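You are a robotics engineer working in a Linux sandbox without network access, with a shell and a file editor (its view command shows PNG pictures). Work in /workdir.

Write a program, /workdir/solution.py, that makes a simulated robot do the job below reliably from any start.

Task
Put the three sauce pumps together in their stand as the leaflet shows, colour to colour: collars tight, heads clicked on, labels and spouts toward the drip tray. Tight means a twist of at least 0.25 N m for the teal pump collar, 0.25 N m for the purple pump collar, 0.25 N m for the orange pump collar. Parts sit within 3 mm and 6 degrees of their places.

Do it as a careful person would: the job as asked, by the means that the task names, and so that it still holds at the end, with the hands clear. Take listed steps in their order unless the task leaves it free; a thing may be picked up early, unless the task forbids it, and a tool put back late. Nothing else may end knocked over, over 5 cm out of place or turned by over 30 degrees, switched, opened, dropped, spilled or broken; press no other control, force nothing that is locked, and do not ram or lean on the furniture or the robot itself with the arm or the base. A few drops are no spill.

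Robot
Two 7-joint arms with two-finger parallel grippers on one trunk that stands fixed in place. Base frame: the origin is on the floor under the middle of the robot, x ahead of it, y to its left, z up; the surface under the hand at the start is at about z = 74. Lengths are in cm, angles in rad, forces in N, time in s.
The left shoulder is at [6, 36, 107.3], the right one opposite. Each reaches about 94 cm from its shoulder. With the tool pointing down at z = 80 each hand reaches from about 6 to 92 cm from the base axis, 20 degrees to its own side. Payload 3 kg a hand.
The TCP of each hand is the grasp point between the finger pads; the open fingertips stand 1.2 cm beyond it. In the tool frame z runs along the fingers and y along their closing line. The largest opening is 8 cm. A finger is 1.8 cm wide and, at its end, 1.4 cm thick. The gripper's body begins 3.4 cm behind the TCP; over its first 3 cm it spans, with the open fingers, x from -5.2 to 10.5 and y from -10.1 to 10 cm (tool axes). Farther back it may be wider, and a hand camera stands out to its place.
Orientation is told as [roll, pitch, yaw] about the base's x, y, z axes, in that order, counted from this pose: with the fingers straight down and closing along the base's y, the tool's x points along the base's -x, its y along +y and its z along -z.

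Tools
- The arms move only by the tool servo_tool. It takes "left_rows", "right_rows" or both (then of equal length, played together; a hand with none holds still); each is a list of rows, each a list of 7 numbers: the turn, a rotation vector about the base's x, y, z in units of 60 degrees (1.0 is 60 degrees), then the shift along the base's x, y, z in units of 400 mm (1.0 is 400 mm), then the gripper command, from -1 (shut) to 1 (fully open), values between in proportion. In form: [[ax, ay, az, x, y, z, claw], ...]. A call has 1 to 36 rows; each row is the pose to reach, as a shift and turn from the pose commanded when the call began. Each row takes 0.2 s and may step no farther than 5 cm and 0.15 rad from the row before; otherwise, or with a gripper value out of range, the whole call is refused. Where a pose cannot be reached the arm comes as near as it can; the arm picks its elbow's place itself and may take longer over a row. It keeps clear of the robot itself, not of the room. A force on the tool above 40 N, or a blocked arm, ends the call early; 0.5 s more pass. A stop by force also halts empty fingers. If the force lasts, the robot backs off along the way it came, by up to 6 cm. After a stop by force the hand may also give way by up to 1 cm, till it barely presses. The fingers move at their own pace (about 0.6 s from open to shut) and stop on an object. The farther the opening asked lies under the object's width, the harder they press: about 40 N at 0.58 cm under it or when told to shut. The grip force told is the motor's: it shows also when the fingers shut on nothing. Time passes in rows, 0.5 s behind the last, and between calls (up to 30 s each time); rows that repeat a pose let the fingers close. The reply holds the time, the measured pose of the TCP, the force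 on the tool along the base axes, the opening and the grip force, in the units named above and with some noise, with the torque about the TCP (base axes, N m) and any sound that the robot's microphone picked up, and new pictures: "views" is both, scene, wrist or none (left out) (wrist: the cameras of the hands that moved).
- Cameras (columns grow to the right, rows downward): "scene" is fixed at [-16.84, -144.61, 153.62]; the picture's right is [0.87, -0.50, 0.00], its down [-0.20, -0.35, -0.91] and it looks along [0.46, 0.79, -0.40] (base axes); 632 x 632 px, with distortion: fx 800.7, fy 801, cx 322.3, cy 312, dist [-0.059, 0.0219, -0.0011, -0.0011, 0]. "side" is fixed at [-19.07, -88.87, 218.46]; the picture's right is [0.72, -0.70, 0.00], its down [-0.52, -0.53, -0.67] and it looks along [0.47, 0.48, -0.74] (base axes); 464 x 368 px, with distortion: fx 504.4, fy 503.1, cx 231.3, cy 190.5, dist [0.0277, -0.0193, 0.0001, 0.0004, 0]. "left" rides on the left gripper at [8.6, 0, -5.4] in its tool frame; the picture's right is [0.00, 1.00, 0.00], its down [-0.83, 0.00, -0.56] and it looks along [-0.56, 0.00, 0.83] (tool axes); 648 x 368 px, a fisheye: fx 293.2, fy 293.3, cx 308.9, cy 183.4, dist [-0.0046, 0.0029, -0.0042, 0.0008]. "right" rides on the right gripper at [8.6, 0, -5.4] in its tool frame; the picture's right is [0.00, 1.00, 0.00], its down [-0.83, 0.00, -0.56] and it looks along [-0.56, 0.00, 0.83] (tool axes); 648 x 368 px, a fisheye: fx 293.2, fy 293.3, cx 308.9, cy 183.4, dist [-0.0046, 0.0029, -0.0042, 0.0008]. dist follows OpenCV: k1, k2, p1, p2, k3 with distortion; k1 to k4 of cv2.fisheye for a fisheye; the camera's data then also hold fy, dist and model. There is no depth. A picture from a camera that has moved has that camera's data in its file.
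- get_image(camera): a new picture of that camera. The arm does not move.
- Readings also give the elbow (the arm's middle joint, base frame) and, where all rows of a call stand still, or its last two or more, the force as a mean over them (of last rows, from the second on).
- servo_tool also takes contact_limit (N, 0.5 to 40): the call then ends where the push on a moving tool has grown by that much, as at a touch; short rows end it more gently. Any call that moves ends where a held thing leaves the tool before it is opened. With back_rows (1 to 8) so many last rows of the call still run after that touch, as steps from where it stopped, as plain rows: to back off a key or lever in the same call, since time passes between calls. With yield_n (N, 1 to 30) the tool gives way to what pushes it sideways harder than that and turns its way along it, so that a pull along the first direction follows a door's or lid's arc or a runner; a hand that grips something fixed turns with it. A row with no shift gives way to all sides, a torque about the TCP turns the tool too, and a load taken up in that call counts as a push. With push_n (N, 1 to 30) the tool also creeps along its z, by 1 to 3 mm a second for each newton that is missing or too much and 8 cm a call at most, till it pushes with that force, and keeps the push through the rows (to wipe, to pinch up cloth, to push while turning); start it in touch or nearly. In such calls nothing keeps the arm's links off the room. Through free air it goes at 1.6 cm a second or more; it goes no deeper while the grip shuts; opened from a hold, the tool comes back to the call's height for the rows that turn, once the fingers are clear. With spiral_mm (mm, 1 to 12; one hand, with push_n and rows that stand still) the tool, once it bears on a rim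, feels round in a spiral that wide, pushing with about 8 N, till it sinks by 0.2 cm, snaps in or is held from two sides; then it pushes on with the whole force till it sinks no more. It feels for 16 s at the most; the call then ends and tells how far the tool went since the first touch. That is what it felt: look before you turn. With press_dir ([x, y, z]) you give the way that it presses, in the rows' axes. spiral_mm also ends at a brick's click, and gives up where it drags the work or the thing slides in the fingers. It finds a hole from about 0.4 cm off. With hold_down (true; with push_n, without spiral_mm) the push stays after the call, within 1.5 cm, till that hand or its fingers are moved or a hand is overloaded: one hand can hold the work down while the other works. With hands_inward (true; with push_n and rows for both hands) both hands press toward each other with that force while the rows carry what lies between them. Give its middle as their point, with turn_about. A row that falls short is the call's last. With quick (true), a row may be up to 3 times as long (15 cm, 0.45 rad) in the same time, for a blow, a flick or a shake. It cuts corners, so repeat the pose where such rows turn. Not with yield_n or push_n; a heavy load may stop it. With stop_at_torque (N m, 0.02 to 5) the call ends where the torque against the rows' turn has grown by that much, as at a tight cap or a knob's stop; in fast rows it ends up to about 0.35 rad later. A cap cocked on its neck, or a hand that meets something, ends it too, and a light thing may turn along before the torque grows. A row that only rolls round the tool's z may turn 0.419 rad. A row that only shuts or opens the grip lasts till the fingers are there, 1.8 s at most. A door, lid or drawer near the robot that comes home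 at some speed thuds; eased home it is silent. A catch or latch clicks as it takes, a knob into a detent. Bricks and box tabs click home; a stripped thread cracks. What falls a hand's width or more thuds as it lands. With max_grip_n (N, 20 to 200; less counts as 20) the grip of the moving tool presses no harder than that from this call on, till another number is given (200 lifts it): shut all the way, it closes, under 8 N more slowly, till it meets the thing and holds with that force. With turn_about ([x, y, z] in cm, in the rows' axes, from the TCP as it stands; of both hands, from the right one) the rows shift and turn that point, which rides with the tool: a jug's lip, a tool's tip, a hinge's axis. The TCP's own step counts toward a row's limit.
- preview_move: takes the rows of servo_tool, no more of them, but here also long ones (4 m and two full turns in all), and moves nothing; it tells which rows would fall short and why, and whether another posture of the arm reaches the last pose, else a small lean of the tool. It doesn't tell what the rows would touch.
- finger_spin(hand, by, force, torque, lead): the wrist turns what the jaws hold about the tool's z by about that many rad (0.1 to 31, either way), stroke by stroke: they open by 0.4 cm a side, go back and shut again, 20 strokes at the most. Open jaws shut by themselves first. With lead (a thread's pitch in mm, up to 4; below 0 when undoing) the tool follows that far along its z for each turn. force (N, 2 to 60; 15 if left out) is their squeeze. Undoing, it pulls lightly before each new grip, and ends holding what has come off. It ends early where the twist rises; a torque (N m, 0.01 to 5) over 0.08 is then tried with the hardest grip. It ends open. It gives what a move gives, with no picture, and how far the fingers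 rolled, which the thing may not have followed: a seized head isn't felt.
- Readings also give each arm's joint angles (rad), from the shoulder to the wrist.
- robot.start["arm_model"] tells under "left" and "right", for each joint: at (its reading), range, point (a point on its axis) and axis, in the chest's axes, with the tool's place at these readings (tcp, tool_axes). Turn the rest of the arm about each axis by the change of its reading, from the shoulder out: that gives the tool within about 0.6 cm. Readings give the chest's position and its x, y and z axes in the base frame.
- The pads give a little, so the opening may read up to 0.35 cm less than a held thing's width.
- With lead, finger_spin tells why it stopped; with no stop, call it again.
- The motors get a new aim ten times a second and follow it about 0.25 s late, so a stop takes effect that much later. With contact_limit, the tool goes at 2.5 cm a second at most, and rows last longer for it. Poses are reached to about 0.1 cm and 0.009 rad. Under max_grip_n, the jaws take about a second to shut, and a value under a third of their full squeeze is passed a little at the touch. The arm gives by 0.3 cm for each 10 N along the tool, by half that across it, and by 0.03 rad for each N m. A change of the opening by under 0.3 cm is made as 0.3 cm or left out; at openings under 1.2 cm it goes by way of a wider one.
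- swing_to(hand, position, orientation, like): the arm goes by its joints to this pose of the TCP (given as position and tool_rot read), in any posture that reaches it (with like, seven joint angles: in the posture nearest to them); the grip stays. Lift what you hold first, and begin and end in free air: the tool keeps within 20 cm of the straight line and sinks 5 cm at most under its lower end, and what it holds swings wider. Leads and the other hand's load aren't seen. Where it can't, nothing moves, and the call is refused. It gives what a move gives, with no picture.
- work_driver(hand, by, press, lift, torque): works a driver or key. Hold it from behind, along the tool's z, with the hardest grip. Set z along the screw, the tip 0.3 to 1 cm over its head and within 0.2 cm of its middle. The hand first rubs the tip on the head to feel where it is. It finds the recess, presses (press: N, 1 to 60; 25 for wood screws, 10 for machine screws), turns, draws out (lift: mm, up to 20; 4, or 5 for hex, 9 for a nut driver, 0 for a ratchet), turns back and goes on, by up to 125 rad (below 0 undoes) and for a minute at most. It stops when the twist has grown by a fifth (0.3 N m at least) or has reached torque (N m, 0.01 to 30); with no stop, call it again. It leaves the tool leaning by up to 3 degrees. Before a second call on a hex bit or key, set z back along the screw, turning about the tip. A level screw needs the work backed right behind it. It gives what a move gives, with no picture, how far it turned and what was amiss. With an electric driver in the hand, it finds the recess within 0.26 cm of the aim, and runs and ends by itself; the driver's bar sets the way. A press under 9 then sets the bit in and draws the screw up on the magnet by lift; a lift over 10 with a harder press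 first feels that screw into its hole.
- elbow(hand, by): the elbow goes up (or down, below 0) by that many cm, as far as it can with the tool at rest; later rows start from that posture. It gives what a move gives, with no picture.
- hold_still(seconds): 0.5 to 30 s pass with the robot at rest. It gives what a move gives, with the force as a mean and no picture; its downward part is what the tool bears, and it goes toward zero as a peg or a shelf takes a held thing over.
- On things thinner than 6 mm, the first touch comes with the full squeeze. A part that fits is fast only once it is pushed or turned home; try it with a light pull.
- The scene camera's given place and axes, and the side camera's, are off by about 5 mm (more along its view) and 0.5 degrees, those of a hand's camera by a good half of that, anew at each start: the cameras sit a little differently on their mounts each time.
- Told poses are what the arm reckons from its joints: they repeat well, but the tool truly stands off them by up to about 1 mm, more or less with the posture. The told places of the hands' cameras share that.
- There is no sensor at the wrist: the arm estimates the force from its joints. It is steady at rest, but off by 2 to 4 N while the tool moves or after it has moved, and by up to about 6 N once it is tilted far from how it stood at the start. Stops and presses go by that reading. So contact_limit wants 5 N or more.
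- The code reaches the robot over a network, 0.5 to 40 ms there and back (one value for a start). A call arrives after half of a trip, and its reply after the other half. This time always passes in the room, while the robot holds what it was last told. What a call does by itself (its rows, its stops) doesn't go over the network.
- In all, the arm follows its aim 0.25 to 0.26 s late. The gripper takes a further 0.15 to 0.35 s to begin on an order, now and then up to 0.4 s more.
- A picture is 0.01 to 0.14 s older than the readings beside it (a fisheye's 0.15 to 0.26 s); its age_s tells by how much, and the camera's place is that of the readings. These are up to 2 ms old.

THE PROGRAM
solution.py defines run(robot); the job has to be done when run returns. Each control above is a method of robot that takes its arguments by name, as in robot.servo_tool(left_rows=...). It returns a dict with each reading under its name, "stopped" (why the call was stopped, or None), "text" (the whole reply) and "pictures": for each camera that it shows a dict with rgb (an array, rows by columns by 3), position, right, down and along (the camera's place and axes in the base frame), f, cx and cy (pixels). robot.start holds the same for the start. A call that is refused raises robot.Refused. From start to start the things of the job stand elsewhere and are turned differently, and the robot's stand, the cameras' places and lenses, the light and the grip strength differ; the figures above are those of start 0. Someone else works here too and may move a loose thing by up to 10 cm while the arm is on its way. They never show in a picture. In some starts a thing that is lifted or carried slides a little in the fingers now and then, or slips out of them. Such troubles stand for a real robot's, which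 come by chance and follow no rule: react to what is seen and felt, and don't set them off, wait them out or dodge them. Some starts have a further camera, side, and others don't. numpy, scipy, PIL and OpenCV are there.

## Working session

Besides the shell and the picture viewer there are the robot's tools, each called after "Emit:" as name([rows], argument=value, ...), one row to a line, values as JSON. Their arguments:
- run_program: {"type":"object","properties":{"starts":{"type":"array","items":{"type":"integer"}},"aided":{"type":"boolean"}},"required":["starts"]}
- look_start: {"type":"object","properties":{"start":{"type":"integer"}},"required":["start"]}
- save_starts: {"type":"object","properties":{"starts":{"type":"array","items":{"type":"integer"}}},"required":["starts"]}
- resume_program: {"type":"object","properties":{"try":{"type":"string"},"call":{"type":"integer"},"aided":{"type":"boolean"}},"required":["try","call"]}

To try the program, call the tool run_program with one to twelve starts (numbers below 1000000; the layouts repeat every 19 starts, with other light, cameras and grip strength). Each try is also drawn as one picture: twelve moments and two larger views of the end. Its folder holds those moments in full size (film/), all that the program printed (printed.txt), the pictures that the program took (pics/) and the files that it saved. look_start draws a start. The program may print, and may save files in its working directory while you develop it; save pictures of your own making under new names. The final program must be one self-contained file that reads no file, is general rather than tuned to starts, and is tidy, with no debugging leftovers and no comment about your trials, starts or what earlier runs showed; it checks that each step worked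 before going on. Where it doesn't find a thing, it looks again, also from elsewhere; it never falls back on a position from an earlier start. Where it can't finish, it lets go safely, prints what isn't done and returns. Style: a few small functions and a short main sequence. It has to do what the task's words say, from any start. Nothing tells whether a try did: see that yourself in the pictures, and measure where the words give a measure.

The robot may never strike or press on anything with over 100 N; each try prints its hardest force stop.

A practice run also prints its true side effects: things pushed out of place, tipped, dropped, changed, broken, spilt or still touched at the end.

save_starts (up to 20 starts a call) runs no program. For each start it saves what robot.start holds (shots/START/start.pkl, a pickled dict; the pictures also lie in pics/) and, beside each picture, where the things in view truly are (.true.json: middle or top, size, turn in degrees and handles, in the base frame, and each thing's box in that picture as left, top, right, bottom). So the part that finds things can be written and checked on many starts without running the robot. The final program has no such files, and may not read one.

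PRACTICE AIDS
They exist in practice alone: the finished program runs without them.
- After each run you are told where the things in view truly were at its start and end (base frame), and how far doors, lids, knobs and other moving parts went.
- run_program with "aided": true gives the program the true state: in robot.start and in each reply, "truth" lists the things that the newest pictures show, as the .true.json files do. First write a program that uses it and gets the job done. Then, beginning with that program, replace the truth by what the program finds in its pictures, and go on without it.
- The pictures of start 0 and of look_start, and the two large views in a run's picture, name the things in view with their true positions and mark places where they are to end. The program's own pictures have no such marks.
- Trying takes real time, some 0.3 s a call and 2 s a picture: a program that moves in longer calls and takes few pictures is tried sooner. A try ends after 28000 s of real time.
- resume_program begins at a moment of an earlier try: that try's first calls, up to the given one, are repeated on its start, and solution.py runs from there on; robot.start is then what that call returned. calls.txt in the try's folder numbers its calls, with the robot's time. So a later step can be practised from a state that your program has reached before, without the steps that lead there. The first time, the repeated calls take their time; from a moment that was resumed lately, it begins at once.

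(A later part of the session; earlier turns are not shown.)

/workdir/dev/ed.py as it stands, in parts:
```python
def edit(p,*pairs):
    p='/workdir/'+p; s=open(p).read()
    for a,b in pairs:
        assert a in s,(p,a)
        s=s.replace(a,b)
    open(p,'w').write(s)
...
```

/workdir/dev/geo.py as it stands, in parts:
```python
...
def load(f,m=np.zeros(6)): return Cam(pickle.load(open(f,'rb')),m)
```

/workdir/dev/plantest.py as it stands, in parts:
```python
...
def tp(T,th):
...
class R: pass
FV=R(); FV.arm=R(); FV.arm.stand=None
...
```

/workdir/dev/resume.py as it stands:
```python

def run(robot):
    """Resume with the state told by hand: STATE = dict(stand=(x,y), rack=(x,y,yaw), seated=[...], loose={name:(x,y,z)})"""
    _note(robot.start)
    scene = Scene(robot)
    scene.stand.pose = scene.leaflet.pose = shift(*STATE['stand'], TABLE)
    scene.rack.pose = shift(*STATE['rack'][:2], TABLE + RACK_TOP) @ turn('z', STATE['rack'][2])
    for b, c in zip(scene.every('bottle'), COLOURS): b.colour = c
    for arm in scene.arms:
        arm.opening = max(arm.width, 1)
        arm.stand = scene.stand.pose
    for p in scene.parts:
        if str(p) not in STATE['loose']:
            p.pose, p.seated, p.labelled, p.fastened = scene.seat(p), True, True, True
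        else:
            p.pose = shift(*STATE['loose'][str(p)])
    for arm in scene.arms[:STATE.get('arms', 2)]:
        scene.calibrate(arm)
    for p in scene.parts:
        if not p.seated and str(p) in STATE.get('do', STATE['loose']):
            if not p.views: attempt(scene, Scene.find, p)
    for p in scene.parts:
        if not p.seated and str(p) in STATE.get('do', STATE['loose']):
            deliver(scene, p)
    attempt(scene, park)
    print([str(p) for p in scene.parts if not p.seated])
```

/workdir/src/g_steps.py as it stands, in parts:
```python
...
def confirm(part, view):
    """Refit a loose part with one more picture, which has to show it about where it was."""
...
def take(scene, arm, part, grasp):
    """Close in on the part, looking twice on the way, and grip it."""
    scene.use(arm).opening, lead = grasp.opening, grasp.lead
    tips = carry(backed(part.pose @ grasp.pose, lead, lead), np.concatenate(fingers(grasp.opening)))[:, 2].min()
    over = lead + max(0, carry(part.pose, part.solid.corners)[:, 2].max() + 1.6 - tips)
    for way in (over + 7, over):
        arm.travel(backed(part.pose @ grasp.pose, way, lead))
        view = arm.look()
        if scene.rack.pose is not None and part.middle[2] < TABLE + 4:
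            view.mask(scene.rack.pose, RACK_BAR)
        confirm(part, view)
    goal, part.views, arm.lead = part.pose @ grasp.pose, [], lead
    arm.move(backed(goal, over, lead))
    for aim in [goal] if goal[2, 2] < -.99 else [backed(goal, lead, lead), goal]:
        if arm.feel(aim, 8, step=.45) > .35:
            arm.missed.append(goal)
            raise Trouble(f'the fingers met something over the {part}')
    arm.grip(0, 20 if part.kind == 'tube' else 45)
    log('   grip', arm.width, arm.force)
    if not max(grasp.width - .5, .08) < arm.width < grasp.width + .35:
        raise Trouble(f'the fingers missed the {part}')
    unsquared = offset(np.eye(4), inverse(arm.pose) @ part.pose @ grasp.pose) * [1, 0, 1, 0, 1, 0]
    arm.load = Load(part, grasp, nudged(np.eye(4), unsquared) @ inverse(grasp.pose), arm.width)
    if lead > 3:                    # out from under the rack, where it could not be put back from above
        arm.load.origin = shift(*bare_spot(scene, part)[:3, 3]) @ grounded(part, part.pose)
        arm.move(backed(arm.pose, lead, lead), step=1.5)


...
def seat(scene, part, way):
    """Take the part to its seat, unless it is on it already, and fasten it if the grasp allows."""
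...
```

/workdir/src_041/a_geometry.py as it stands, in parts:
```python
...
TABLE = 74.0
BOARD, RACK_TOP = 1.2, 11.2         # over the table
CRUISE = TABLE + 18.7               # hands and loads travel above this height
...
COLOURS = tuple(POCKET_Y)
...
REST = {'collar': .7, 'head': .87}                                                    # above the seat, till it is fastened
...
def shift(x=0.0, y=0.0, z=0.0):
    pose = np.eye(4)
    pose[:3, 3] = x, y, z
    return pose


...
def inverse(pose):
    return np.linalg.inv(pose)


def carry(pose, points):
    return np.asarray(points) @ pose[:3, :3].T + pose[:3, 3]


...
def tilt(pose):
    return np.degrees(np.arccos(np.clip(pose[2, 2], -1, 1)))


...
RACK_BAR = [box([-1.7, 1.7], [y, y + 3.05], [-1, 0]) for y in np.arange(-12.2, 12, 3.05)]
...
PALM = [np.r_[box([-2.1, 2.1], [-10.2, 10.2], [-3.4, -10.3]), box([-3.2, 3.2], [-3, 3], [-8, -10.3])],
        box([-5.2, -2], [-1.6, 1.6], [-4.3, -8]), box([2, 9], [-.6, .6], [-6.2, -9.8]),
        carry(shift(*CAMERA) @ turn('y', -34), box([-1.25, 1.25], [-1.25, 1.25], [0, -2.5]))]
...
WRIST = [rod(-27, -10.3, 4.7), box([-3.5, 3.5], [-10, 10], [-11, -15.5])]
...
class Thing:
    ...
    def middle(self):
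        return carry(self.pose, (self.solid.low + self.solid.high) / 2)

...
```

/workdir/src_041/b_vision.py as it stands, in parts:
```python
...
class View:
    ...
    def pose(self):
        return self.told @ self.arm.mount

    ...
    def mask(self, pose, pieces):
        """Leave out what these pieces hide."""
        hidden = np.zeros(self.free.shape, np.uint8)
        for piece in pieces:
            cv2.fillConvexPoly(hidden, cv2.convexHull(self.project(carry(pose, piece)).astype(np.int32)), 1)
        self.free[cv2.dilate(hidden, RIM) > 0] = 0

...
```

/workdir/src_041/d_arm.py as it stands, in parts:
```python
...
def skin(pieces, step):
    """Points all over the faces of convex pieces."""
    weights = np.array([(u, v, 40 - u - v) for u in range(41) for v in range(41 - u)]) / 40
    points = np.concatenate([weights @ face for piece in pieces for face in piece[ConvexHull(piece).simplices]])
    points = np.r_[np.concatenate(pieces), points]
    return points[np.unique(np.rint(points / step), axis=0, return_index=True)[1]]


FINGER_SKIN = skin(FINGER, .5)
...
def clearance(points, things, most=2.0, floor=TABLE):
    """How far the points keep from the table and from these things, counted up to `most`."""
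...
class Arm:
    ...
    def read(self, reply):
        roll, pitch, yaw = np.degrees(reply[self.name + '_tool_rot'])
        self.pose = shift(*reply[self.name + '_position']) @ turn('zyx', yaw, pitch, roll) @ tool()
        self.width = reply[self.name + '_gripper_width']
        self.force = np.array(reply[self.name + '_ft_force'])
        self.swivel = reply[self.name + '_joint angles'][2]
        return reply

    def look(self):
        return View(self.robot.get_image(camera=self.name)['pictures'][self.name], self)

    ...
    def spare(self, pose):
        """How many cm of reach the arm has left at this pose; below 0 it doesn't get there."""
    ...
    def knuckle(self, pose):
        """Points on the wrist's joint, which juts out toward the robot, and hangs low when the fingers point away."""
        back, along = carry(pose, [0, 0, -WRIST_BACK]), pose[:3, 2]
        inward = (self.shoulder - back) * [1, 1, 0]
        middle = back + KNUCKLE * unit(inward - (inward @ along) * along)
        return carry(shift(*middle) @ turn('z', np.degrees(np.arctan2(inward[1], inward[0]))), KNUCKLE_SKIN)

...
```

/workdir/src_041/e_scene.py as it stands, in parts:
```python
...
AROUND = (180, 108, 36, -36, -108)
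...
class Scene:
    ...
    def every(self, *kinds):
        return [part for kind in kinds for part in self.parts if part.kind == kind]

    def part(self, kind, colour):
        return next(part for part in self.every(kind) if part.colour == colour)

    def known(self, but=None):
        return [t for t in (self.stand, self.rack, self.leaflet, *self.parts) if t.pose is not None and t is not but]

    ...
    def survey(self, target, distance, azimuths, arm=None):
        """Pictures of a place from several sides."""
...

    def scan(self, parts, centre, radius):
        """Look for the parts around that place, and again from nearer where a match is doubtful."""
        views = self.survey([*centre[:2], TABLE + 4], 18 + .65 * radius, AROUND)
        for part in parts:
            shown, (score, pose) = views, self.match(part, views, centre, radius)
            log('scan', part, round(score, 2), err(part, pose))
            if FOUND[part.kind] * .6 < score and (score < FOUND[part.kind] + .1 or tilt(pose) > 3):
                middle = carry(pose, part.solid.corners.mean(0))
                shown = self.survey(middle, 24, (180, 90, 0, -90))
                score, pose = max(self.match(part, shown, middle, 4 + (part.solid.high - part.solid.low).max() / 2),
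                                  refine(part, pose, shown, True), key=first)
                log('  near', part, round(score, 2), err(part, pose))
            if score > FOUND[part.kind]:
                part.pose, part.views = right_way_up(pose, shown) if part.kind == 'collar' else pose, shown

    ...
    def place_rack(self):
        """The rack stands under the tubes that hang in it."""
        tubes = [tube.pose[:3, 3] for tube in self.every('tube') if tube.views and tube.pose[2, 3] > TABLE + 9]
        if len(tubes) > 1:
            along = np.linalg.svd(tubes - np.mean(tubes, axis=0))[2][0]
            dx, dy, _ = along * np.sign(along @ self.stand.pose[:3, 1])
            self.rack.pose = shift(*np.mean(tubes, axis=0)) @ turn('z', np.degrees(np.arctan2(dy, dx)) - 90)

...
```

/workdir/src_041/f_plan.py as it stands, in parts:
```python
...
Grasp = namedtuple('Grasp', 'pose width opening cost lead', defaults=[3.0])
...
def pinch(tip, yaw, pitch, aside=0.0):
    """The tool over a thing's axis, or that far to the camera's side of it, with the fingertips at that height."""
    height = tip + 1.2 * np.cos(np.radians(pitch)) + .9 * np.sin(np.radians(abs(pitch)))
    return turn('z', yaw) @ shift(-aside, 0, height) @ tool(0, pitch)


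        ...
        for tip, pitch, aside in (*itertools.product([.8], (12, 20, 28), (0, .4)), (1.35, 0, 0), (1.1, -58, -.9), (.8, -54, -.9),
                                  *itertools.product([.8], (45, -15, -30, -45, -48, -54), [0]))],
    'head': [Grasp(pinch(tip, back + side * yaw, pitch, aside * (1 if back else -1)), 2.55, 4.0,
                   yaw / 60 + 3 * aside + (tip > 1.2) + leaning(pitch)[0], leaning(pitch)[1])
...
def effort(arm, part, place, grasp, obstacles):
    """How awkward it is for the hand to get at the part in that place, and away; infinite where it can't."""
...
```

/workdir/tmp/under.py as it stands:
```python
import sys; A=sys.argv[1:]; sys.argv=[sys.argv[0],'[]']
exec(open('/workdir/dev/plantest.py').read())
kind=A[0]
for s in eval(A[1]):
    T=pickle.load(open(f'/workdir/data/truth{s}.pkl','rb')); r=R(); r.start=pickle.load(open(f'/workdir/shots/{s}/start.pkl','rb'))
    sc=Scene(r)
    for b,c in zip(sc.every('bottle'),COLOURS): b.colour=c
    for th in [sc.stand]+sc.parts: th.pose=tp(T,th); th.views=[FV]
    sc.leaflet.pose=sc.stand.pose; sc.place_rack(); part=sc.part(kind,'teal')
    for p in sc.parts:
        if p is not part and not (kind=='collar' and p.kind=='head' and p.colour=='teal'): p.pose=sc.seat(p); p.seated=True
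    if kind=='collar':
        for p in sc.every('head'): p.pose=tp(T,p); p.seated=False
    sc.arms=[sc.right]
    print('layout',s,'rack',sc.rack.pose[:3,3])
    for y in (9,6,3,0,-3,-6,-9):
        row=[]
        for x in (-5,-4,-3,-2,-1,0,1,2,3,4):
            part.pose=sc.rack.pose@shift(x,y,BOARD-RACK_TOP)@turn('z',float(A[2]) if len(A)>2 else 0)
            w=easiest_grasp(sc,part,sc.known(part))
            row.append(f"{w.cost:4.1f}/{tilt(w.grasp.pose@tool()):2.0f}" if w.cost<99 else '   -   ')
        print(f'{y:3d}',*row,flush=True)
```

```bash
cd /workdir && export OMP_NUM_THREADS=1 OPENBLAS_NUM_THREADS=1 && cat dev/plantest.py; time python tmp/under.py collar '[17]'
```

```text
import pickle,glob,sys,time
for f in sorted(glob.glob('/workdir/src/[a-g]_*.py')): exec(compile(open(f).read(),f,'exec'))
np.set_printoptions(precision=2,suppress=True,linewidth=220)
NAMES={'bottle':'{} tasting bottle','collar':'{} pump collar','head':'{} pump head','tube':'{} pump tube','tray':'steel drip tray','stand':'pump stand'}
MID={'bottle':[0,0,5.4],'collar':[0,0,1],'head':[-2.35,0,1.3],'tube':[0,0,-2.4],'tray':[0,0,.8],'stand':[0,0,1.5]}
POSES=pickle.load(open('/workdir/data/poses.pkl','rb')); TRUTHS=[pickle.load(open(f'/workdir/data/truth{k}.pkl','rb')) for k in range(19)]
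LAY=lambda T: TRUTHS.index(T) if T in TRUTHS else None
def tp(T,th):
    t=T[NAMES[th.kind].format(th.colour)]
    if (LAY(T),th.kind,th.colour) in POSES: return POSES[LAY(T),th.kind,th.colour]
    c=np.array(t['centre']); R=turn('z',t['yaw']+90)
    if t['tilt']>2:
        S=np.array(T['pump stand']['centre']); rel=c-S
        if th.kind=='collar': R=turn('x',-t['tilt'] if rel[1]>-30 else t['tilt'])
        if th.kind=='bottle': R=turn('x',-t['tilt'] if rel[1]>30 else t['tilt'])@turn('z',90)
        if th.kind=='tray': R=R
        if th.kind=='head': R=turn('z',t['yaw']-13)@turn('yx',-9.4,90); R[:3,3]=0
    return shift(*c)@R@shift(*-np.array(MID[th.kind]))
class R: pass
FV=R(); FV.arm=R(); FV.arm.stand=None
for s in (eval(sys.argv[1]) if len(sys.argv)>1 else range(19)):
    T=pickle.load(open(f'/workdir/data/truth{s}.pkl','rb')); r=R(); r.start=pickle.load(open(f'/workdir/shots/{s}/start.pkl','rb'))
    sc=Scene(r); t0=time.time()
    for b,c in zip(sc.every('bottle'),COLOURS): b.colour=c
    for th in [sc.stand]+sc.parts: th.pose=tp(T,th); th.views=[FV]
    sc.leaflet.pose=sc.stand.pose; sc.place_rack(); out=[]
    def desc(part,w):
        a=w.arm; p0=a.split(part.pose@w.grasp.pose); p1=a.split(w.goal@w.grasp.pose)
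        return f"{a.name[0]}{w.cost:.1f}({p0[1]:.0f}/{np.degrees(np.linalg.norm(p0[0])):.0f}>{p1[1]:.0f}/{np.degrees(np.linalg.norm(p1[0])):.0f})"
    def stg(part):
        w=plan_staging(sc,part)
        if not w: out.append(f'{part.kind[:2]}{(part.colour or " ")[0]} NOSTAGE'); return False
        out.append(f'{part.kind[:2]}{(part.colour or " ")[0]} stage '+desc(part,w)); part.pose=w.goal; part.staged=True; return True
    sc.parts.sort(key=lambda p:(list(SEAT_Z).index(p.kind),not (p.kind=='head' and p.toppled)))
    for k,part in enumerate(sc.parts):
        if k==1:
            bottles=[Thing('bottle',pose=sc.seat(Thing('bottle',c))) for c in COLOURS]
            for q in sc.every('collar','head'):
                if hemmed_in(sc,q): out.append('early'); stg(q)
        w=plan_seating(sc,part)
        d=plan_staging(sc,part) if not w or w.cost>5.5 else None
        if (not w or d and d.cost<w.cost-1.5) and stg(part): w=plan_seating(sc,part)
        out.append(f'{part.kind[:2]}{(part.colour or " ")[0]} '+(desc(part,w) if w else 'FAIL')); part.pose=sc.seat(part)
    out=[o for o in out if 'stage' in o or 'FAIL' in o or 'NOS' in o or o=='early' or float(o.split()[-1][1:].split('(')[0])>5.3]
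    print(s,' | '.join(out),f'{time.time()-t0:.0f}s',flush=True)
layout 17 rack [ 77.8 -24.   85.2]
  9  7.7/45  7.7/45  9.4/48    -       -       -       -       -       -       -   
  6  4.3/28  5.0/30  5.9/30  8.2/48  9.6/48    -       -       -       -       -   
  3  3.6/28  5.0/30  6.0/30  7.9/48  8.9/48    -       -       -       -       -   
  0  3.9/28  5.1/30  6.1/30  8.0/48  9.0/48    -       -       -       -       -   
 -3  3.8/28  5.2/30  6.2/30  7.6/48  8.4/54  9.3/54 11.4/54    -       -       -   
 -6  4.2/28  5.4/30  6.3/30  7.8/48  8.4/54  9.3/54 11.5/54    -       -       -   
 -9  3.6/28  5.5/30  8.1/54  9.3/54    -       -       -       -       -       -   
real	0m53.090s
user	0m53.045s
sys	0m0.028s
```

```bash
cd /workdir && export OMP_NUM_THREADS=1 OPENBLAS_NUM_THREADS=1 && cat > tmp/brute.py <<'E'
import sys; A=sys.argv[1:]; sys.argv=[sys.argv[0],'[]']
exec(open('/workdir/dev/plantest.py').read())
s=17
T=pickle.load(open(f'/workdir/data/truth{s}.pkl','rb')); r=R(); r.start=pickle.load(open(f'/workdir/shots/{s}/start.pkl','rb'))
sc=Scene(r)
for b,c in zip(sc.every('bottle'),COLOURS): b.colour=c
for th in [sc.stand]+sc.parts: th.pose=tp(T,th); th.views=[FV]
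sc.leaflet.pose=sc.stand.pose; sc.place_rack(); part=sc.part('collar','purple')
for p in sc.parts:
    print(p, (inverse(sc.rack.pose)@p.pose)[:3,3], round(tilt(p.pose)))
    if p.kind in('tray','bottle','tube') or p.kind=='collar' and p.colour=='orange': p.pose=sc.seat(p); p.seated=True
for x,y in eval(A[0]):
    part.pose=sc.rack.pose@shift(x,y,BOARD-RACK_TOP)
    res=[]
    for tip,pitch,aside,yaw,op in itertools.product((.5,.9),(-40,-45,-50,-55,-60,-66,-72),(-.6,-.9,-1.2,-1.5),range(-50,51,5),(4.7,)):
        g=Grasp(pinch(tip,yaw,pitch,aside),3.9,op,0,7.0)
        e=effort(sc.right,part,part.pose,g,[sc.rack,sc.stand])
        if e<99: res.append((round(e,1),tip,pitch,aside,yaw,op))
    print((x,y),len(res),sorted(res)[:14],flush=True)
E
time python tmp/brute.py '[(-.3,-8.5),(-.3,8.5),(1,8.5),(1.3,0),(1,-9)]'
```

```text
tray [-16.7  63.  -10. ] 0
orange bottle [  3.4  56.7 -10. ] 0
purple bottle [ -8.8  55.5 -10. ] 0
teal bottle [  1.8  66.  -10. ] 0
orange tube [0. 0. 0.] 0
purple tube [0.  7.8 0. ] 0
teal tube [ 0.  -7.8  0. ] 0
orange collar [ -6.5  10.5 -10. ] 0
purple collar [-10.   -7.7 -10. ] 0
teal collar [ -8.7   1.4 -10. ] 0
orange head [-16.55  -7.8  -10.  ] 0
purple head [-16.55   0.   -10.  ] 0
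teal head [-16.55   7.8  -10.  ] 0
(-0.3, -8.5) 0 []
(-0.3, 8.5) 0 []
(1, 8.5) 0 []
(1.3, 0) 0 []
(1, -9) 0 []
real	0m1.772s
user	0m1.646s
sys	0m0.071s
```

```bash
cd /workdir && export OMP_NUM_THREADS=1 OPENBLAS_NUM_THREADS=1 && cat >> tmp/brute.py <<'E'
def why(x,y,tip,pitch,aside,yaw,op=4.7):
    part.pose=sc.rack.pose@shift(x,y,BOARD-RACK_TOP); g=Grasp(pinch(tip,yaw,pitch,aside),3.9,op,0,7.0); pose=part.pose@g.pose
    arm=sc.right; out=[round(arm.spare(pose),1), round(arm.spare(shift(z=max(CRUISE + 6 - pose[2, 3], 6)) @ pose),1)]
    for name,pts in dict(fing=np.r_[FINGER_SKIN+[0,op/2,0],(FINGER_SKIN+[0,op/2,0])*[1,-1,1]],**{f'palm{k}':skin([p],.8) for k,p in enumerate(PALM)},wrist=skin(WRIST,1.6)).items():
        P=carry(pose,pts); out.append(f"{name} {clearance(P,[sc.rack],5,0):.1f} z{P[:,2].min()-75.2:.1f}")
    P=arm.knuckle(pose); out.append(f'kn z{P[:,2].min()-75.2:.1f}')
    print((x,y,tip,pitch,aside,yaw),pose[:3,3]-sc.rack.pose[:3,3],pose[:3,2],*out)
for a in eval(A[1]): why(*a)
E
time python tmp/brute.py '[]' '[(1.3,0,.8,-54,-.9,0),(1.3,0,.8,-54,.9,0),(1.3,0,.8,-54,-1.5,0),(0,0,.8,-54,0,0),(-.3,-8.5,.8,-54,-.9,0),(-.3,-8.5,.8,-54,-.9,-20),(-.3,-8.5,.8,-54,-.9,-30),(-.3,-8.5,.8,-58,-.9,-30),(-.3,-8.5,.8,-66,-.9,-40)]'
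```

```text
tray [-16.7  63.  -10. ] 0
orange bottle [  3.4  56.7 -10. ] 0
purple bottle [ -8.8  55.5 -10. ] 0
teal bottle [  1.8  66.  -10. ] 0
orange tube [0. 0. 0.] 0
purple tube [0.  7.8 0. ] 0
teal tube [ 0.  -7.8  0. ] 0
orange collar [ -6.5  10.5 -10. ] 0
purple collar [-10.   -7.7 -10. ] 0
teal collar [ -8.7   1.4 -10. ] 0
orange head [-16.55  -7.8  -10.  ] 0
purple head [-16.55   0.   -10.  ] 0
teal head [-16.55   7.8  -10.  ] 0
(1.3, 0, 0.8, -54, -0.9, 0) [ 2.2   0.   -7.77] [-0.81  0.   -0.59] -15.9 -15.9 fing 3.9 z0.8 palm0 2.0 z2.5 palm1 5.0 z0.6 palm2 1.5 z7.5 palm3 1.9 z11.9 wrist 5.0 z4.5 kn z15.2
(1.3, 0, 0.8, -54, 0.9, 0) [ 0.4   0.   -7.77] [-0.81  0.   -0.59] -14.2 -14.2 fing 3.9 z0.8 palm0 0.8 z2.5 palm1 4.8 z0.6 palm2 0.6 z7.5 palm3 1.9 z11.9 wrist 4.3 z4.5 kn z15.2
(1.3, 0, 0.8, -54, -1.5, 0) [ 2.8   0.   -7.77] [-0.81  0.   -0.59] -16.5 -16.5 fing 3.9 z0.8 palm0 2.6 z2.5 palm1 5.0 z0.6 palm2 2.0 z7.5 palm3 1.9 z11.9 wrist 5.0 z4.5 kn z15.2
(0, 0, 0.8, -54, 0, 0) [ 0.    0.   -7.77] [-0.81  0.   -0.59] -13.8 -13.8 fing 3.9 z0.8 palm0 0.8 z2.5 palm1 4.8 z0.6 palm2 0.2 z7.5 palm3 1.9 z11.9 wrist 3.9 z4.5 kn z15.2
(-0.3, -8.5, 0.8, -54, -0.9, 0) [ 0.6  -8.5  -7.77] [-0.81  0.   -0.59] -13.7 -13.7 fing -0.6 z0.8 palm0 0.4 z2.5 palm1 3.6 z0.6 palm2 0.8 z7.5 palm3 1.9 z11.9 wrist 4.5 z4.5 kn z15.4
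(-0.3, -8.5, 0.8, -54, -0.9, -20) [ 0.55 -8.81 -7.77] [-0.76  0.28 -0.59] -12.3 -12.1 fing -0.6 z0.8 palm0 -0.5 z2.5 palm1 2.7 z0.6 palm2 0.4 z7.5 palm3 1.9 z11.9 wrist 3.7 z4.5 kn z14.5
(-0.3, -8.5, 0.8, -54, -0.9, -30) [ 0.48 -8.95 -7.77] [-0.7   0.4  -0.59] -10.8 -10.4 fing -0.6 z0.8 palm0 -0.4 z2.5 palm1 2.0 z0.6 palm2 0.2 z7.5 palm3 1.9 z11.9 wrist 2.9 z4.5 kn z13.7
(-0.3, -8.5, 0.8, -58, -0.9, -30) [ 0.48 -8.95 -7.8 ] [-0.73  0.42 -0.53] -12.1 -11.4 fing -0.6 z0.8 palm0 -0.5 z2.2 palm1 2.1 z0.1 palm2 0.6 z7.2 palm3 1.8 z11.8 wrist 3.5 z3.7 kn z12.5
(-0.3, -8.5, 0.8, -66, -0.9, -40) [ 0.39 -9.08 -7.89] [-0.7   0.59 -0.41] -12.2 -10.7 fing -0.6 z0.8 palm0 -0.5 z1.6 palm1 1.3 z-0.9 palm2 0.8 z6.5 palm3 1.5 z11.5 wrist 3.4 z2.0 kn z8.5
real	0m1.508s
user	0m1.376s
sys	0m0.092s
```

```bash
cd /workdir && export OMP_NUM_THREADS=1 OPENBLAS_NUM_THREADS=1 && sed -i 's/range(-50,51,5)/range(120,241,5)/' tmp/brute.py && time python tmp/brute.py '[(-.3,-8.5),(-.3,8.5),(1,8.5),(1.3,0),(1,-9)]' '[(-.3,-8.5,.8,-54,-.9,180),(-.3,-8.5,.8,-54,-.9,160),(-.3,-8.5,.8,-54,-.9,150),(-.3,-8.5,.8,-58,-.9,150),(-.3,-8.5,.8,-60,-.9,140)]' | tail -n +14
```

```text
(-0.3, -8.5) 4 [(np.float64(7.5), 0.5, -55, -1.5, 150, 4.7), (np.float64(8.1), 0.5, -50, -1.5, 155, 4.7), (np.float64(8.5), 0.5, -55, -1.5, 155, 4.7), (np.float64(8.5), 0.9, -55, -1.5, 155, 4.7)]
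(-0.3, 8.5) 3 [(np.float64(10.5), 0.5, -50, -1.5, 205, 4.7), (np.float64(11.0), 0.5, -55, -1.5, 205, 4.7), (np.float64(11.0), 0.9, -55, -1.5, 205, 4.7)]
(1, 8.5) 0 []
(1.3, 0) 25 [(np.float64(4.9), 0.9, -55, -1.5, 175, 4.7), (np.float64(4.9), 0.9, -50, -1.5, 180, 4.7), (np.float64(5.0), 0.9, -55, -1.5, 180, 4.7), (np.float64(5.1), 0.9, -50, -1.5, 175, 4.7), (np.float64(5.4), 0.9, -55, -1.5, 185, 4.7), (np.float64(5.4), 0.9, -50, -1.5, 185, 4.7), (np.float64(6.1), 0.9, -55, -1.2, 175, 4.7), (np.float64(6.1), 0.9, -55, -0.9, 175, 4.7), (np.float64(6.3), 0.9, -55, -1.2, 180, 4.7), (np.float64(6.3), 0.9, -55, -0.9, 180, 4.7), (np.float64(6.6), 0.9, -55, -1.2, 185, 4.7), (np.float64(6.6), 0.9, -55, -0.9, 185, 4.7), (np.float64(8.1), 0.5, -55, -1.5, 175, 4.7), (np.float64(8.1), 0.5, -55, -1.2, 175, 4.7)]
(1, -9) 0 []
(-0.3, -8.5, 0.8, -54, -0.9, 180) [-1.2  -8.5  -7.77] [ 0.81 -0.   -0.59] 4.1 4.1 fing -0.6 z0.8 palm0 1.0 z2.5 palm1 4.2 z0.6 palm2 1.0 z7.5 palm3 1.9 z11.9 wrist 5.0 z4.5 kn z1.2
(-0.3, -8.5, 0.8, -54, -0.9, 160) [-1.15 -8.19 -7.77] [ 0.76 -0.28 -0.59] 9.4 9.4 fing -0.3 z0.8 palm0 0.7 z2.5 palm1 4.0 z0.6 palm2 0.8 z7.5 palm3 1.9 z11.9 wrist 2.5 z4.5 kn z3.2
(-0.3, -8.5, 0.8, -54, -0.9, 150) [-1.08 -8.05 -7.77] [ 0.7  -0.4  -0.59] 11.9 11.9 fing -0.1 z0.8 palm0 -0.3 z2.5 palm1 4.2 z0.6 palm2 0.7 z7.5 palm3 1.9 z11.9 wrist 1.5 z4.5 kn z4.4
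(-0.3, -8.5, 0.8, -58, -0.9, 150) [-1.08 -8.05 -7.8 ] [ 0.73 -0.42 -0.53] 12.0 12.0 fing -0.1 z0.8 palm0 0.1 z2.2 palm1 4.3 z0.1 palm2 0.9 z7.2 palm3 1.8 z11.8 wrist 1.0 z3.7 kn z3.3
(-0.3, -8.5, 0.8, -60, -0.9, 140) [-0.99 -7.92 -7.82] [ 0.66 -0.56 -0.5 ] 14.5 14.5 fing 0.3 z0.8 palm0 -0.1 z2.1 palm1 4.6 z-0.2 palm2 0.7 z7.0 palm3 1.8 z11.8 wrist 0.2 z3.3 kn z3.9
real	0m9.675s
user	0m9.571s
sys	0m0.066s
```

```bash
cd /workdir && export OMP_NUM_THREADS=1 OPENBLAS_NUM_THREADS=1 && cat > tmp/brute2.py <<'E'
import sys; A=sys.argv[1:]; sys.argv=[sys.argv[0],'[]']
exec(open('/workdir/dev/plantest.py').read())
for s in eval(A[0]):
    T=pickle.load(open(f'/workdir/data/truth{s}.pkl','rb')); r=R(); r.start=pickle.load(open(f'/workdir/shots/{s}/start.pkl','rb'))
    sc=Scene(r)
    for b,c in zip(sc.every('bottle'),COLOURS): b.colour=c
    for th in [sc.stand]+sc.parts: th.pose=tp(T,th); th.views=[FV]
    sc.leaflet.pose=sc.stand.pose; sc.place_rack(); part=sc.part('collar','purple')
    for p in sc.parts:
        if p.kind in('tray','bottle','tube') or p.kind=='collar' and p is not part: p.pose=sc.seat(p); p.seated=True
    print(s,sc.rack.pose[:3,3])
    for y in (9,8,7,4,0,-4,-7,-8,-9):
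        row=[]
        for x in (-2,-1,0,1,2):
            part.pose=sc.rack.pose@shift(x,y,BOARD-RACK_TOP); res=[]
            for pitch,aside,yaw in itertools.product((-45,-50,-55),(-.45,-.9),range(135,226,15)):
                g=Grasp(pinch(2.05,yaw,pitch,aside),0,0,-aside,7.0)
                e=g.cost+effort(sc.right,part,part.pose,g,sc.known(part))
                if e<99: res.append((round(e,1),pitch,aside,yaw))
            row.append('%4.1f/%d/%.1f/%d'%min(res) if res else '       -        ')
        print(f'{y:3d}',*row,flush=True)
E
time python tmp/brute2.py '[17,10]'; python - <<'E'
import pickle,numpy as np
for k in range(19):
    T=pickle.load(open(f'/workdir/data/truth{k}.pkl','rb'))
    r=np.mean([T[f'{c} pump tube']['centre'] for c in('orange','purple','teal')],0)
    print(k,r.round(0),[(np.array(T[f'{c} pump collar']['centre'])-r)[:2].round(1).tolist() for c in('orange','purple','teal')])
E
```

```text
17 [ 77.8 -24.   85.2]
  9  5.6/-45/-0.9/195  6.0/-50/-0.9/195        -                -                -        
  8  4.1/-45/-0.5/180  4.4/-50/-0.5/180  5.6/-50/-0.9/180        -                -        
  7  3.7/-45/-0.5/180  4.2/-50/-0.5/180  5.4/-50/-0.9/180        -                -        
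  4  3.8/-45/-0.5/180  4.3/-50/-0.5/180  5.5/-50/-0.9/180        -                -        
  0  3.9/-45/-0.5/180  4.3/-45/-0.5/180  4.6/-50/-0.5/180  5.5/-50/-0.9/180  9.7/-55/-0.9/180
 -4  4.1/-45/-0.5/180  4.6/-50/-0.5/180  5.8/-50/-0.9/180        -                -        
 -7  4.2/-45/-0.5/180  4.7/-50/-0.5/180  5.9/-50/-0.9/180        -                -        
 -8  4.4/-50/-0.5/165  5.0/-55/-0.5/165  6.1/-50/-0.9/180        -                -        
 -9  4.9/-45/-0.9/165  5.5/-55/-0.5/165  6.6/-55/-0.9/165        -                -        
10 [ 82.77 -29.1   85.2 ]
  9  6.2/-45/-0.9/195  6.6/-50/-0.9/195        -                -                -        
  8  4.2/-45/-0.5/180  4.6/-45/-0.5/180  5.8/-50/-0.9/180        -                -        
  7  4.0/-45/-0.5/180  4.5/-50/-0.5/180  5.7/-50/-0.9/180        -                -        
  4  4.1/-45/-0.5/180  4.6/-50/-0.5/180  5.8/-50/-0.9/180        -                -        
  0  4.2/-45/-0.5/180  4.6/-45/-0.5/180  4.9/-50/-0.5/180  5.8/-50/-0.9/180        -        
 -4  4.4/-45/-0.5/180  5.0/-50/-0.5/180  6.1/-50/-0.9/180        -                -        
 -7  4.6/-50/-0.5/165  5.2/-50/-0.5/180  6.3/-50/-0.9/180        -                -        
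 -8  4.6/-50/-0.5/165  5.3/-55/-0.5/165  6.6/-50/-0.9/180        -                -        
 -9  5.1/-45/-0.9/165  5.8/-55/-0.5/165  6.9/-55/-0.9/165        -                -        
0 [ 78. -39.  83.] [[-7.1, 6.5], [-10.1, -8.4], [-8.0, 0.0]]
1 [ 78. -24.  83.] [[-5.5, 12.8], [-6.7, -8.3], [-8.0, 0.0]]
2 [ 78. -24.  83.] [[-9.0, 13.0], [-8.0, -7.8], [-5.9, 0.2]]
3 [ 83. -34.  83.] [[-9.6, 12.7], [-16.6, -13.2], [-9.6, -10.7]]
4 [ 78. -29.  83.] [[-13.2, 12.7], [-5.2, -6.0], [-6.3, 9.0]]
5 [ 78. -34.  83.] [[-11.2, 11.9], [-9.8, -9.7], [-8.0, 0.0]]
6 [ 78. -34.  83.] [[-5.4, 12.6], [-8.0, -7.8], [-11.2, 0.5]]
7 [ 78. -34.  83.] [[-11.2, 7.8], [-7.4, -10.3], [-8.4, -3.1]]
8 [ 78. -24.  83.] [[-9.7, 12.7], [-10.9, -8.2], [-9.6, 4.4]]
9 [ 78. -25.  83.] [[-8.1, 7.7], [-6.7, -10.5], [-10.4, -4.1]]
10 [ 83. -29.  83.] [[-8.6, 12.8], [-10.6, -9.2], [-8.0, -2.1]]
11 [ 83. -34.  83.] [[-9.0, 8.1], [-10.8, -8.5], [-8.0, 0.0]]
12 [ 78. -29.  83.] [[-14.7, 13.1], [-9.5, -12.7], [-5.1, 1.2]]
13 [ 78. -29.  83.] [[-10.3, 13.0], [-5.6, -8.3], [-6.2, -0.9]]
14 [ 78. -39.  83.] [[-10.6, 10.4], [-11.0, -11.1], [-5.9, -0.7]]
15 [ 78. -24.  83.] [[-8.6, 11.0], [-8.0, -7.8], [-12.1, 1.8]]
16 [ 78. -21.  83.] [[-7.3, 10.0], [-7.9, -12.9], [-11.1, -0.8]]
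17 [ 78. -24.  83.] [[-6.5, 10.5], [-10.0, -7.7], [-8.7, 1.4]]
18 [ 78. -24.  83.] [[-9.3, 9.4], [-8.0, -7.8], [-8.0, 0.0]]
real	0m13.065s
user	0m12.949s
sys	0m0.059s
```

```bash
cd /workdir && export OMP_NUM_THREADS=1 OPENBLAS_NUM_THREADS=1 && cat > tmp/e1.py <<'E'
exec(open('dev/ed.py').read())
edit('src/e_scene.py',
("""    def scan(self, parts, centre, radius):
        \"\"\"Look for the parts around that place, and again from nearer where a match is doubtful.\"\"\"
        views = self.survey([*centre[:2], TABLE + 4], 18 + .65 * radius, AROUND)
""","""    def under_rack(self, part, views):
        \"\"\"The views, without what the rack's bar may hide of the part.\"\"\"
        for view in views if self.rack.pose is not None and part.kind in REST else ():
            view.mask(self.rack.pose, RACK_BAR)
        return views

    def scan(self, parts, centre, radius):
        \"\"\"Look for the parts around that place, and again from nearer where a match is doubtful.\"\"\"
        views = self.under_rack(parts[0], self.survey([*centre[:2], TABLE + 4], 18 + .65 * radius, AROUND))
"""),
("shown = self.survey(middle, 24, (180, 90, 0, -90))","shown = self.under_rack(part, self.survey(middle, 24, (180, 90, 0, -90)))"))
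edit('src/g_steps.py',
("""        view = arm.look()
        if scene.rack.pose is not None and part.middle[2] < TABLE + 4:
            view.mask(scene.rack.pose, RACK_BAR)
        confirm(part, view)
""","""        view = arm.look()
        if scene.rack.pose is not None and part.middle[2] < TABLE + 4:
            view.mask(scene.rack.pose, RACK_BAR)
        confirm(part, view)
"""))
edit('src/f_plan.py',
("""(45, -15, -30, -45, -48, -54), [0]))],
""","""(45, -15, -30, -45, -48, -54), [0]))] + [
        Grasp(pinch(.55, yaw, pitch, -1.5), 3.9, 4.7, 7, 7.0) for yaw in range(0, 360, 5) for pitch in (-50, -55)],
"""))
E
python tmp/e1.py && time python tmp/under.py collar '[17]'
```

```text
layout 17 rack [ 77.8 -24.   85.2]
  9  7.7/45  7.7/45  9.4/48 12.1/50 14.1/50    -       -       -       -       -   
  6  4.3/28  5.0/30  5.9/30  8.2/48  9.6/48 11.4/50    -       -       -       -   
  3  3.6/28  5.0/30  6.0/30  7.9/48  8.9/48 11.2/50    -       -       -       -   
  0  3.9/28  5.1/30  6.1/30  8.0/48  9.0/48 11.2/50 15.1/50    -       -       -   
 -3  3.8/28  5.2/30  6.2/30  7.6/48  8.4/54  9.3/54 11.4/54    -       -       -   
 -6  4.2/28  5.4/30  6.3/30  7.8/48  8.4/54  9.3/54 11.5/54    -       -       -   
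 -9  3.6/28  5.5/30  8.1/54  9.3/54 11.8/50    -       -       -       -       -   
real	1m14.402s
user	1m14.328s
sys	0m0.044s
```

```bash
cd /workdir && export OMP_NUM_THREADS=1 OPENBLAS_NUM_THREADS=1 && cat > tmp/e2.py <<'E'
exec(open('dev/ed.py').read())
edit('src/e_scene.py',
("""    def under_rack(self, part, views):
        \"\"\"The views, without what the rack's bar may hide of the part.\"\"\"
        for view in views if self.rack.pose is not None and part.kind in REST else ():
            view.mask(self.rack.pose, RACK_BAR)
        return views
""","""    def under_rack(self, parts, views):
        \"\"\"The views, less what the rack's bar hides, if these are parts that may have got under it.\"\"\"
        if self.rack.pose is not None and all(part.kind in REST for part in parts):
            for view in views:
                view.mask(self.rack.pose, RACK_BAR)
        return views
"""),
("self.under_rack(parts[0], self","self.under_rack(parts, self"),
("self.under_rack(part, self","self.under_rack(parts, self"))
E
python tmp/e2.py; cat > tmp/state.py <<'E'
STATE = dict(stand=(67, 6), rack=(77.8, -24, 0), arms=1, do=['purple collar'],
             loose={'purple collar': (67.8, -31.7, 75.2), 'teal collar': (69.1, -22.6, 75.2), 'teal head': (61.25, -16.2, 75.2), 'purple head': (61.25, -24, 75.2), 'orange head': (61.25, -31.8, 75.2)})
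E
sed -i "s/        if not p.seated and str(p) in STATE.get('do', STATE\['loose'\]):\n            if not p.views//" dev/resume.py
python - <<'E'
s=open('/workdir/dev/resume.py').read()
s=s.replace("""        if not p.seated and str(p) in STATE.get('do', STATE['loose']):
            if not p.views: attempt""","""        if not p.seated:
            if not p.views: attempt""")
open('/workdir/dev/resume.py','w').write(s)
E
./build.sh dev/hooks.py dev/resume.py tmp/state.py; sed -n 255,263p runs/041_start188/calls.txt | cut -c1-160
```

```text
1561 solution.py
255 590.7 s get_image
256 597.8 s servo_tool
257 597.8 s get_image
258 599.2 s servo_tool
259 599.2 s get_image
260 600.0 s servo_tool
261 602.4 s servo_tool
262 607.3 s servo_tool
263 607.3 s get_image
```

Emit:
resume_program(try="041_start188", call=259, aided=true)

```text
start 188: the program ran to its end; ended at 753 s after 90 calls; force stops 0; side effects: none; picture: runs/042_start188/film.png
truly, at the start (base frame, cm): teal tasting bottle middle [79.6, 42.0, 80.6], turned -123.0 degrees; teal pump tube middle [77.8, -31.8, 82.8], turned 90.0 degrees; purple tasting bottle middle [69.0, 31.5, 80.6], turned -142.0 degrees; purple pump tube middle [77.8, -16.2, 82.8], turned 90.0 degrees; orange tasting bottle middle [81.2, 32.8, 80.6], turned -114.0 degrees; orange pump tube middle [77.8, -24.0, 82.8], turned 90.0 degrees; steel drip tray middle [61.1, 39.1, 76.0], turned 82.0 degrees; teal pump collar middle [69.1, -22.6, 76.2], turned 44.0 degrees; teal pump head middle [58.9, -16.2, 76.5], turned -90.0 degrees; purple pump collar middle [67.8, -31.7, 76.2], turned 8.0 degrees; purple pump head middle [58.9, -24.0, 76.5], turned -90.0 degrees; orange pump collar middle [71.3, -13.5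, 76.2], turned 87.0 degrees; orange pump head middle [58.9, -31.8, 76.5], turned -90.0 degrees; grey parts board middle [67.3, -24.0, 79.6], turned -90.0 degrees; pump stand middle [67.0, 6.0, 75.5], turned -90.0 degrees; grey bottle board middle [67.0, 36.4, 74.6], turned -93.0 degrees
truly, at the end (base frame, cm): teal tasting bottle middle [70.2, 14.6, 80.4], turned -90.0 degrees; teal pump tube middle [70.2, 14.5, 83.4], turned 123.0 degrees; purple tasting bottle middle [70.1, 6.0, 80.4], turned -90.0 degrees; purple pump tube middle [70.0, 6.0, 83.4], turned 113.0 degrees; orange tasting bottle middle [70.1, -2.5, 80.4], turned -91.0 degrees; orange pump tube middle [70.0, -2.5, 83.4], turned 109.0 degrees; steel drip tray middle [63.4, 6.0, 75.8], turned 89.0 degrees; teal pump collar middle [69.5, -22.7, 76.2], turned 44.0 degrees; teal pump head middle [59.0, -16.4, 76.2], turned -90.0 degrees; purple pump collar middle [79.2, -33.0, 76.2], turned 39.0 degrees; purple pump head middle [59.3, -24.2, 76.5], turned -90.0 degrees; orange pump collar middle [70.1, -2.5, 85.4], turned 21.0 degrees; orange pump head middle [59.1, -32.0, 76.2], turned -90.0 degrees; grey parts board middle [67.7, -24.2, 79.6], turned -90.0 degrees; green staff t-shirt middle [93.5, -31.3, 78.6], its own corners (two of the hem, then the upper outer ends) [[83.6, -27.1, 74.2], [86.8, -28.9, 74.1], [83.8, -35.3, 77.1], [83.9, -33.9, 74.4]], the middle of its top edge [99.3, -33.5, 81.8], 12% lying open; grey bottle board middle [67.0, 36.4, 74.6], turned -93.0 degrees
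the fingers missed the purple collar
the right arm fell short
the right arm fell short
the right arm fell short
the right arm fell short
the right arm fell short
the right arm fell short
['purple collar', 'teal collar', 'orange head', 'purple head', 'teal head']
```

```bash
cd /workdir && cut -c1-230 runs/042_start188/log.txt
```

```text
 599.2 c-1 v0       [right p=[ 67.76 -31.62  80.62] w=5.14 F=[ 0.2 -1.2 -1.4]] ['taken']
 599.2 c0 v0       [left p=[ 44.94  48.01 104.96] w=7.96 F=[ 1.7  0.1 -0.3]] ['taken']
 615.0 c8 v4 calibrated right [66.9   6.06 75.5 ] yaw -0.2 tilt 0.0 ERR [-0.1   0.06 -0.  ] yaw -0.2 truetilt 0 [ 0.23  0.07 -0.34 -0.27  0.19  0.06] 0.7033088566504502
 633.2 c18 v9 scan purple collar 0.78 [ 77.33 -32.48  76.35] yaw -118.5 tilt 7.4 ERR [-0.17  0.02  0.15] yaw 0.0 truetilt 0
 648.7 c26 v13   near purple collar 0.7 [ 77.39 -32.42  76.2 ] yaw -117.1 tilt 0.0 ERR [-0.11  0.08  0.  ] yaw 0.0 truetilt 0
 650.8 c27 v13       [right p=[ 81.77 -32.44  93.97] w=7.96 F=[-1.8 -0.7 -0.2]] ['right hand out of reach, approached as far as the arm can: row 1']
 650.8 c27 v13    elbow 0.248
 667.1 c37 v18 scan teal collar 0.94 [ 69.06 -22.53  76.2 ] yaw 2.6 tilt 0.0 ERR [-0.04  0.07  0.  ] yaw 0.0 truetilt 0
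 684.2 c47 v23 scan orange head 0.93 [ 58.87 -31.73  76.5 ] yaw -0.3 tilt 0.0 ERR [-0.03  0.07  0.  ] yaw -0.3 truetilt 0
 701.4 c57 v28 scan purple head 0.96 [ 58.89 -23.94  76.5 ] yaw -0.3 tilt 0.0 ERR [-0.01  0.06  0.  ] yaw -0.3 truetilt 0
 718.6 c67 v33 scan teal head 0.95 [ 58.88 -16.15  76.5 ] yaw -0.3 tilt 0.0 ERR [-0.02  0.05  0.  ] yaw -0.3 truetilt 0
 718.6 c67 v33 seat purple collar right 17.1 (array([-0.44, -0.85,  0.  ]), np.float64(152.8857211885741)) (array([-0.  , -0.96,  0.  ]), np.float64(179.75248044930387))
 726.7 c69 v34    confirm [0.54 0.78] 0.16
 726.7 c69 v34    refit [ 77.39 -32.47  76.2 ] yaw -117.1 tilt 0.0 ERR [-0.11  0.03  0.  ] yaw 0.0 truetilt 0
 728.1 c71 v35    confirm [0.68 0.8 ] 0.07
 728.1 c71 v35    refit [ 77.4  -32.48  76.36] yaw -117.1 tilt 2.3 ERR [-0.1   0.02  0.16] yaw 0.0 truetilt 0
 730.0 c73 v35    feel 0.02 [ 1.6 -3.   0.2]
 733.8 c74 v35    feel 0.1 [-3.5  0.   3. ]
 735.1 c75 v35    grip 0.0 [ 0.5 -1.  -0.1]
 735.1 c75 v35 TROUBLE the fingers missed the purple collar
 739.8 c78 v35       [right p=[ 70.95 -29.31  94.44] w=2.41 F=[ 3.1 -1.  -1.7]] ['right hand out of reach, approached as far as the arm can: row 1']
 739.8 c78 v35    elbow -1.349
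 742.5 c79 v35       [right p=[ 74.08 -30.14  95.05] w=7.99 F=[ 0.3 -0.3 -0.6]] ['right hand out of reach, approached as far as the arm can: row 6 (row 6: joint 5, 6 at its end (1 is at the shoulder); short by 0.8 cm and 0.087 rad
 743.4 c80 v35       [right p=[ 74.03 -30.15  95.15] w=7.99 F=[ 2.3 -1.1 -1.2]] ['right hand out of reach, approached as far as the arm can: row 1 (row 1: joint 5, 6 at its end (1 is at the shoulder); short by 0.8 cm and 0.087 rad
 743.4 c80 v35 TROUBLE the right arm fell short
 744.7 c81 v35       [right p=[ 71.41 -31.67  96.13] w=7.99 F=[ 0.7 -1.2 -1.6]] ['right hand out of reach, approached as far as the arm can: row 4 (row 4: joint 5, 6 at its end (1 is at the shoulder); short by 0.5 cm and 0.052 rad
 745.6 c82 v35       [right p=[ 70.3  -32.3   96.59] w=7.99 F=[ 1.5 -0.4  0.4]] ['right hand out of reach, approached as far as the arm can: row 2 (row 2: joint 5, 6 at its end (1 is at the shoulder); short by 0.9 cm and 0.087 rad
 745.6 c82 v35 TROUBLE the right arm fell short
 746.8 c83 v35       [right p=[ 69.19 -32.9   97.03] w=7.99 F=[ 0.1 -1.7 -0.7]] ['right hand out of reach, approached as far as the arm can: row 3 (row 3: joint 5, 6 at its end (1 is at the shoulder); short by 1.1 cm and 0.105 rad
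 747.7 c84 v35       [right p=[ 68.01 -33.53  97.56] w=7.99 F=[ 3.2 -0.2 -0.8]] ['right hand out of reach, approached as far as the arm can: row 2 (row 2: joint 5, 6 at its end (1 is at the shoulder); short by 1.0 cm and 0.105 rad
 747.7 c84 v35 TROUBLE the right arm fell short
 748.9 c85 v35       [right p=[ 66.84 -34.16  98.03] w=7.99 F=[ 1.4 -1.5  1.2]] ['right hand out of reach, approached as far as the arm can: row 3 (row 3: joint 5, 6 at its end (1 is at the shoulder); short by 0.9 cm and 0.087 rad
 749.6 c86 v35       [right p=[ 66.16 -34.54  98.37] w=7.99 F=[ 1.1 -1.7 -2.7]] ['right hand out of reach, approached as far as the arm can: row 1 (row 1: joint 5, 6 at its end (1 is at the shoulder); short by 0.3 cm and 0.035 rad
 749.6 c86 v35 TROUBLE the right arm fell short
 750.6 c87 v35       [right p=[ 65.47 -34.85  98.6 ] w=7.99 F=[ 0.3 -1.5 -0.9]] ['right hand out of reach, approached as far as the arm can: row 2 (row 2: joint 5, 6 at its end (1 is at the shoulder); short by 0.3 cm and 0.035 rad
 751.3 c88 v35       [right p=[ 64.88 -35.25  98.95] w=7.99 F=[ 1.9 -1.5  0.4]] ['right hand out of reach, approached as far as the arm can: row 1 (row 1: joint 5, 6 at its end (1 is at the shoulder); short by 0.4 cm and 0.052 rad
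 751.3 c88 v35 TROUBLE the right arm fell short
 751.3 c88 v35 GIVEN UP purple collar False
 752.3 c89 v35       [right p=[ 64.29 -35.54  99.2 ] w=7.99 F=[ 2.4 -0.1 -0.6]] ['right hand out of reach, approached as far as the arm can: row 2 (row 2: joint 5, 6 at its end (1 is at the shoulder); short by 0.4 cm and 0.035 rad
 753.0 c90 v35       [right p=[ 63.71 -35.82  99.37] w=7.99 F=[ 0.8 -0.4 -0.1]] ['right hand out of reach, approached as far as the arm can: row 1 (row 1: joint 5, 6 at its end (1 is at the shoulder); short by 0.5 cm and 0.052 rad
 753.0 c90 v35 TROUBLE the right arm fell short
```

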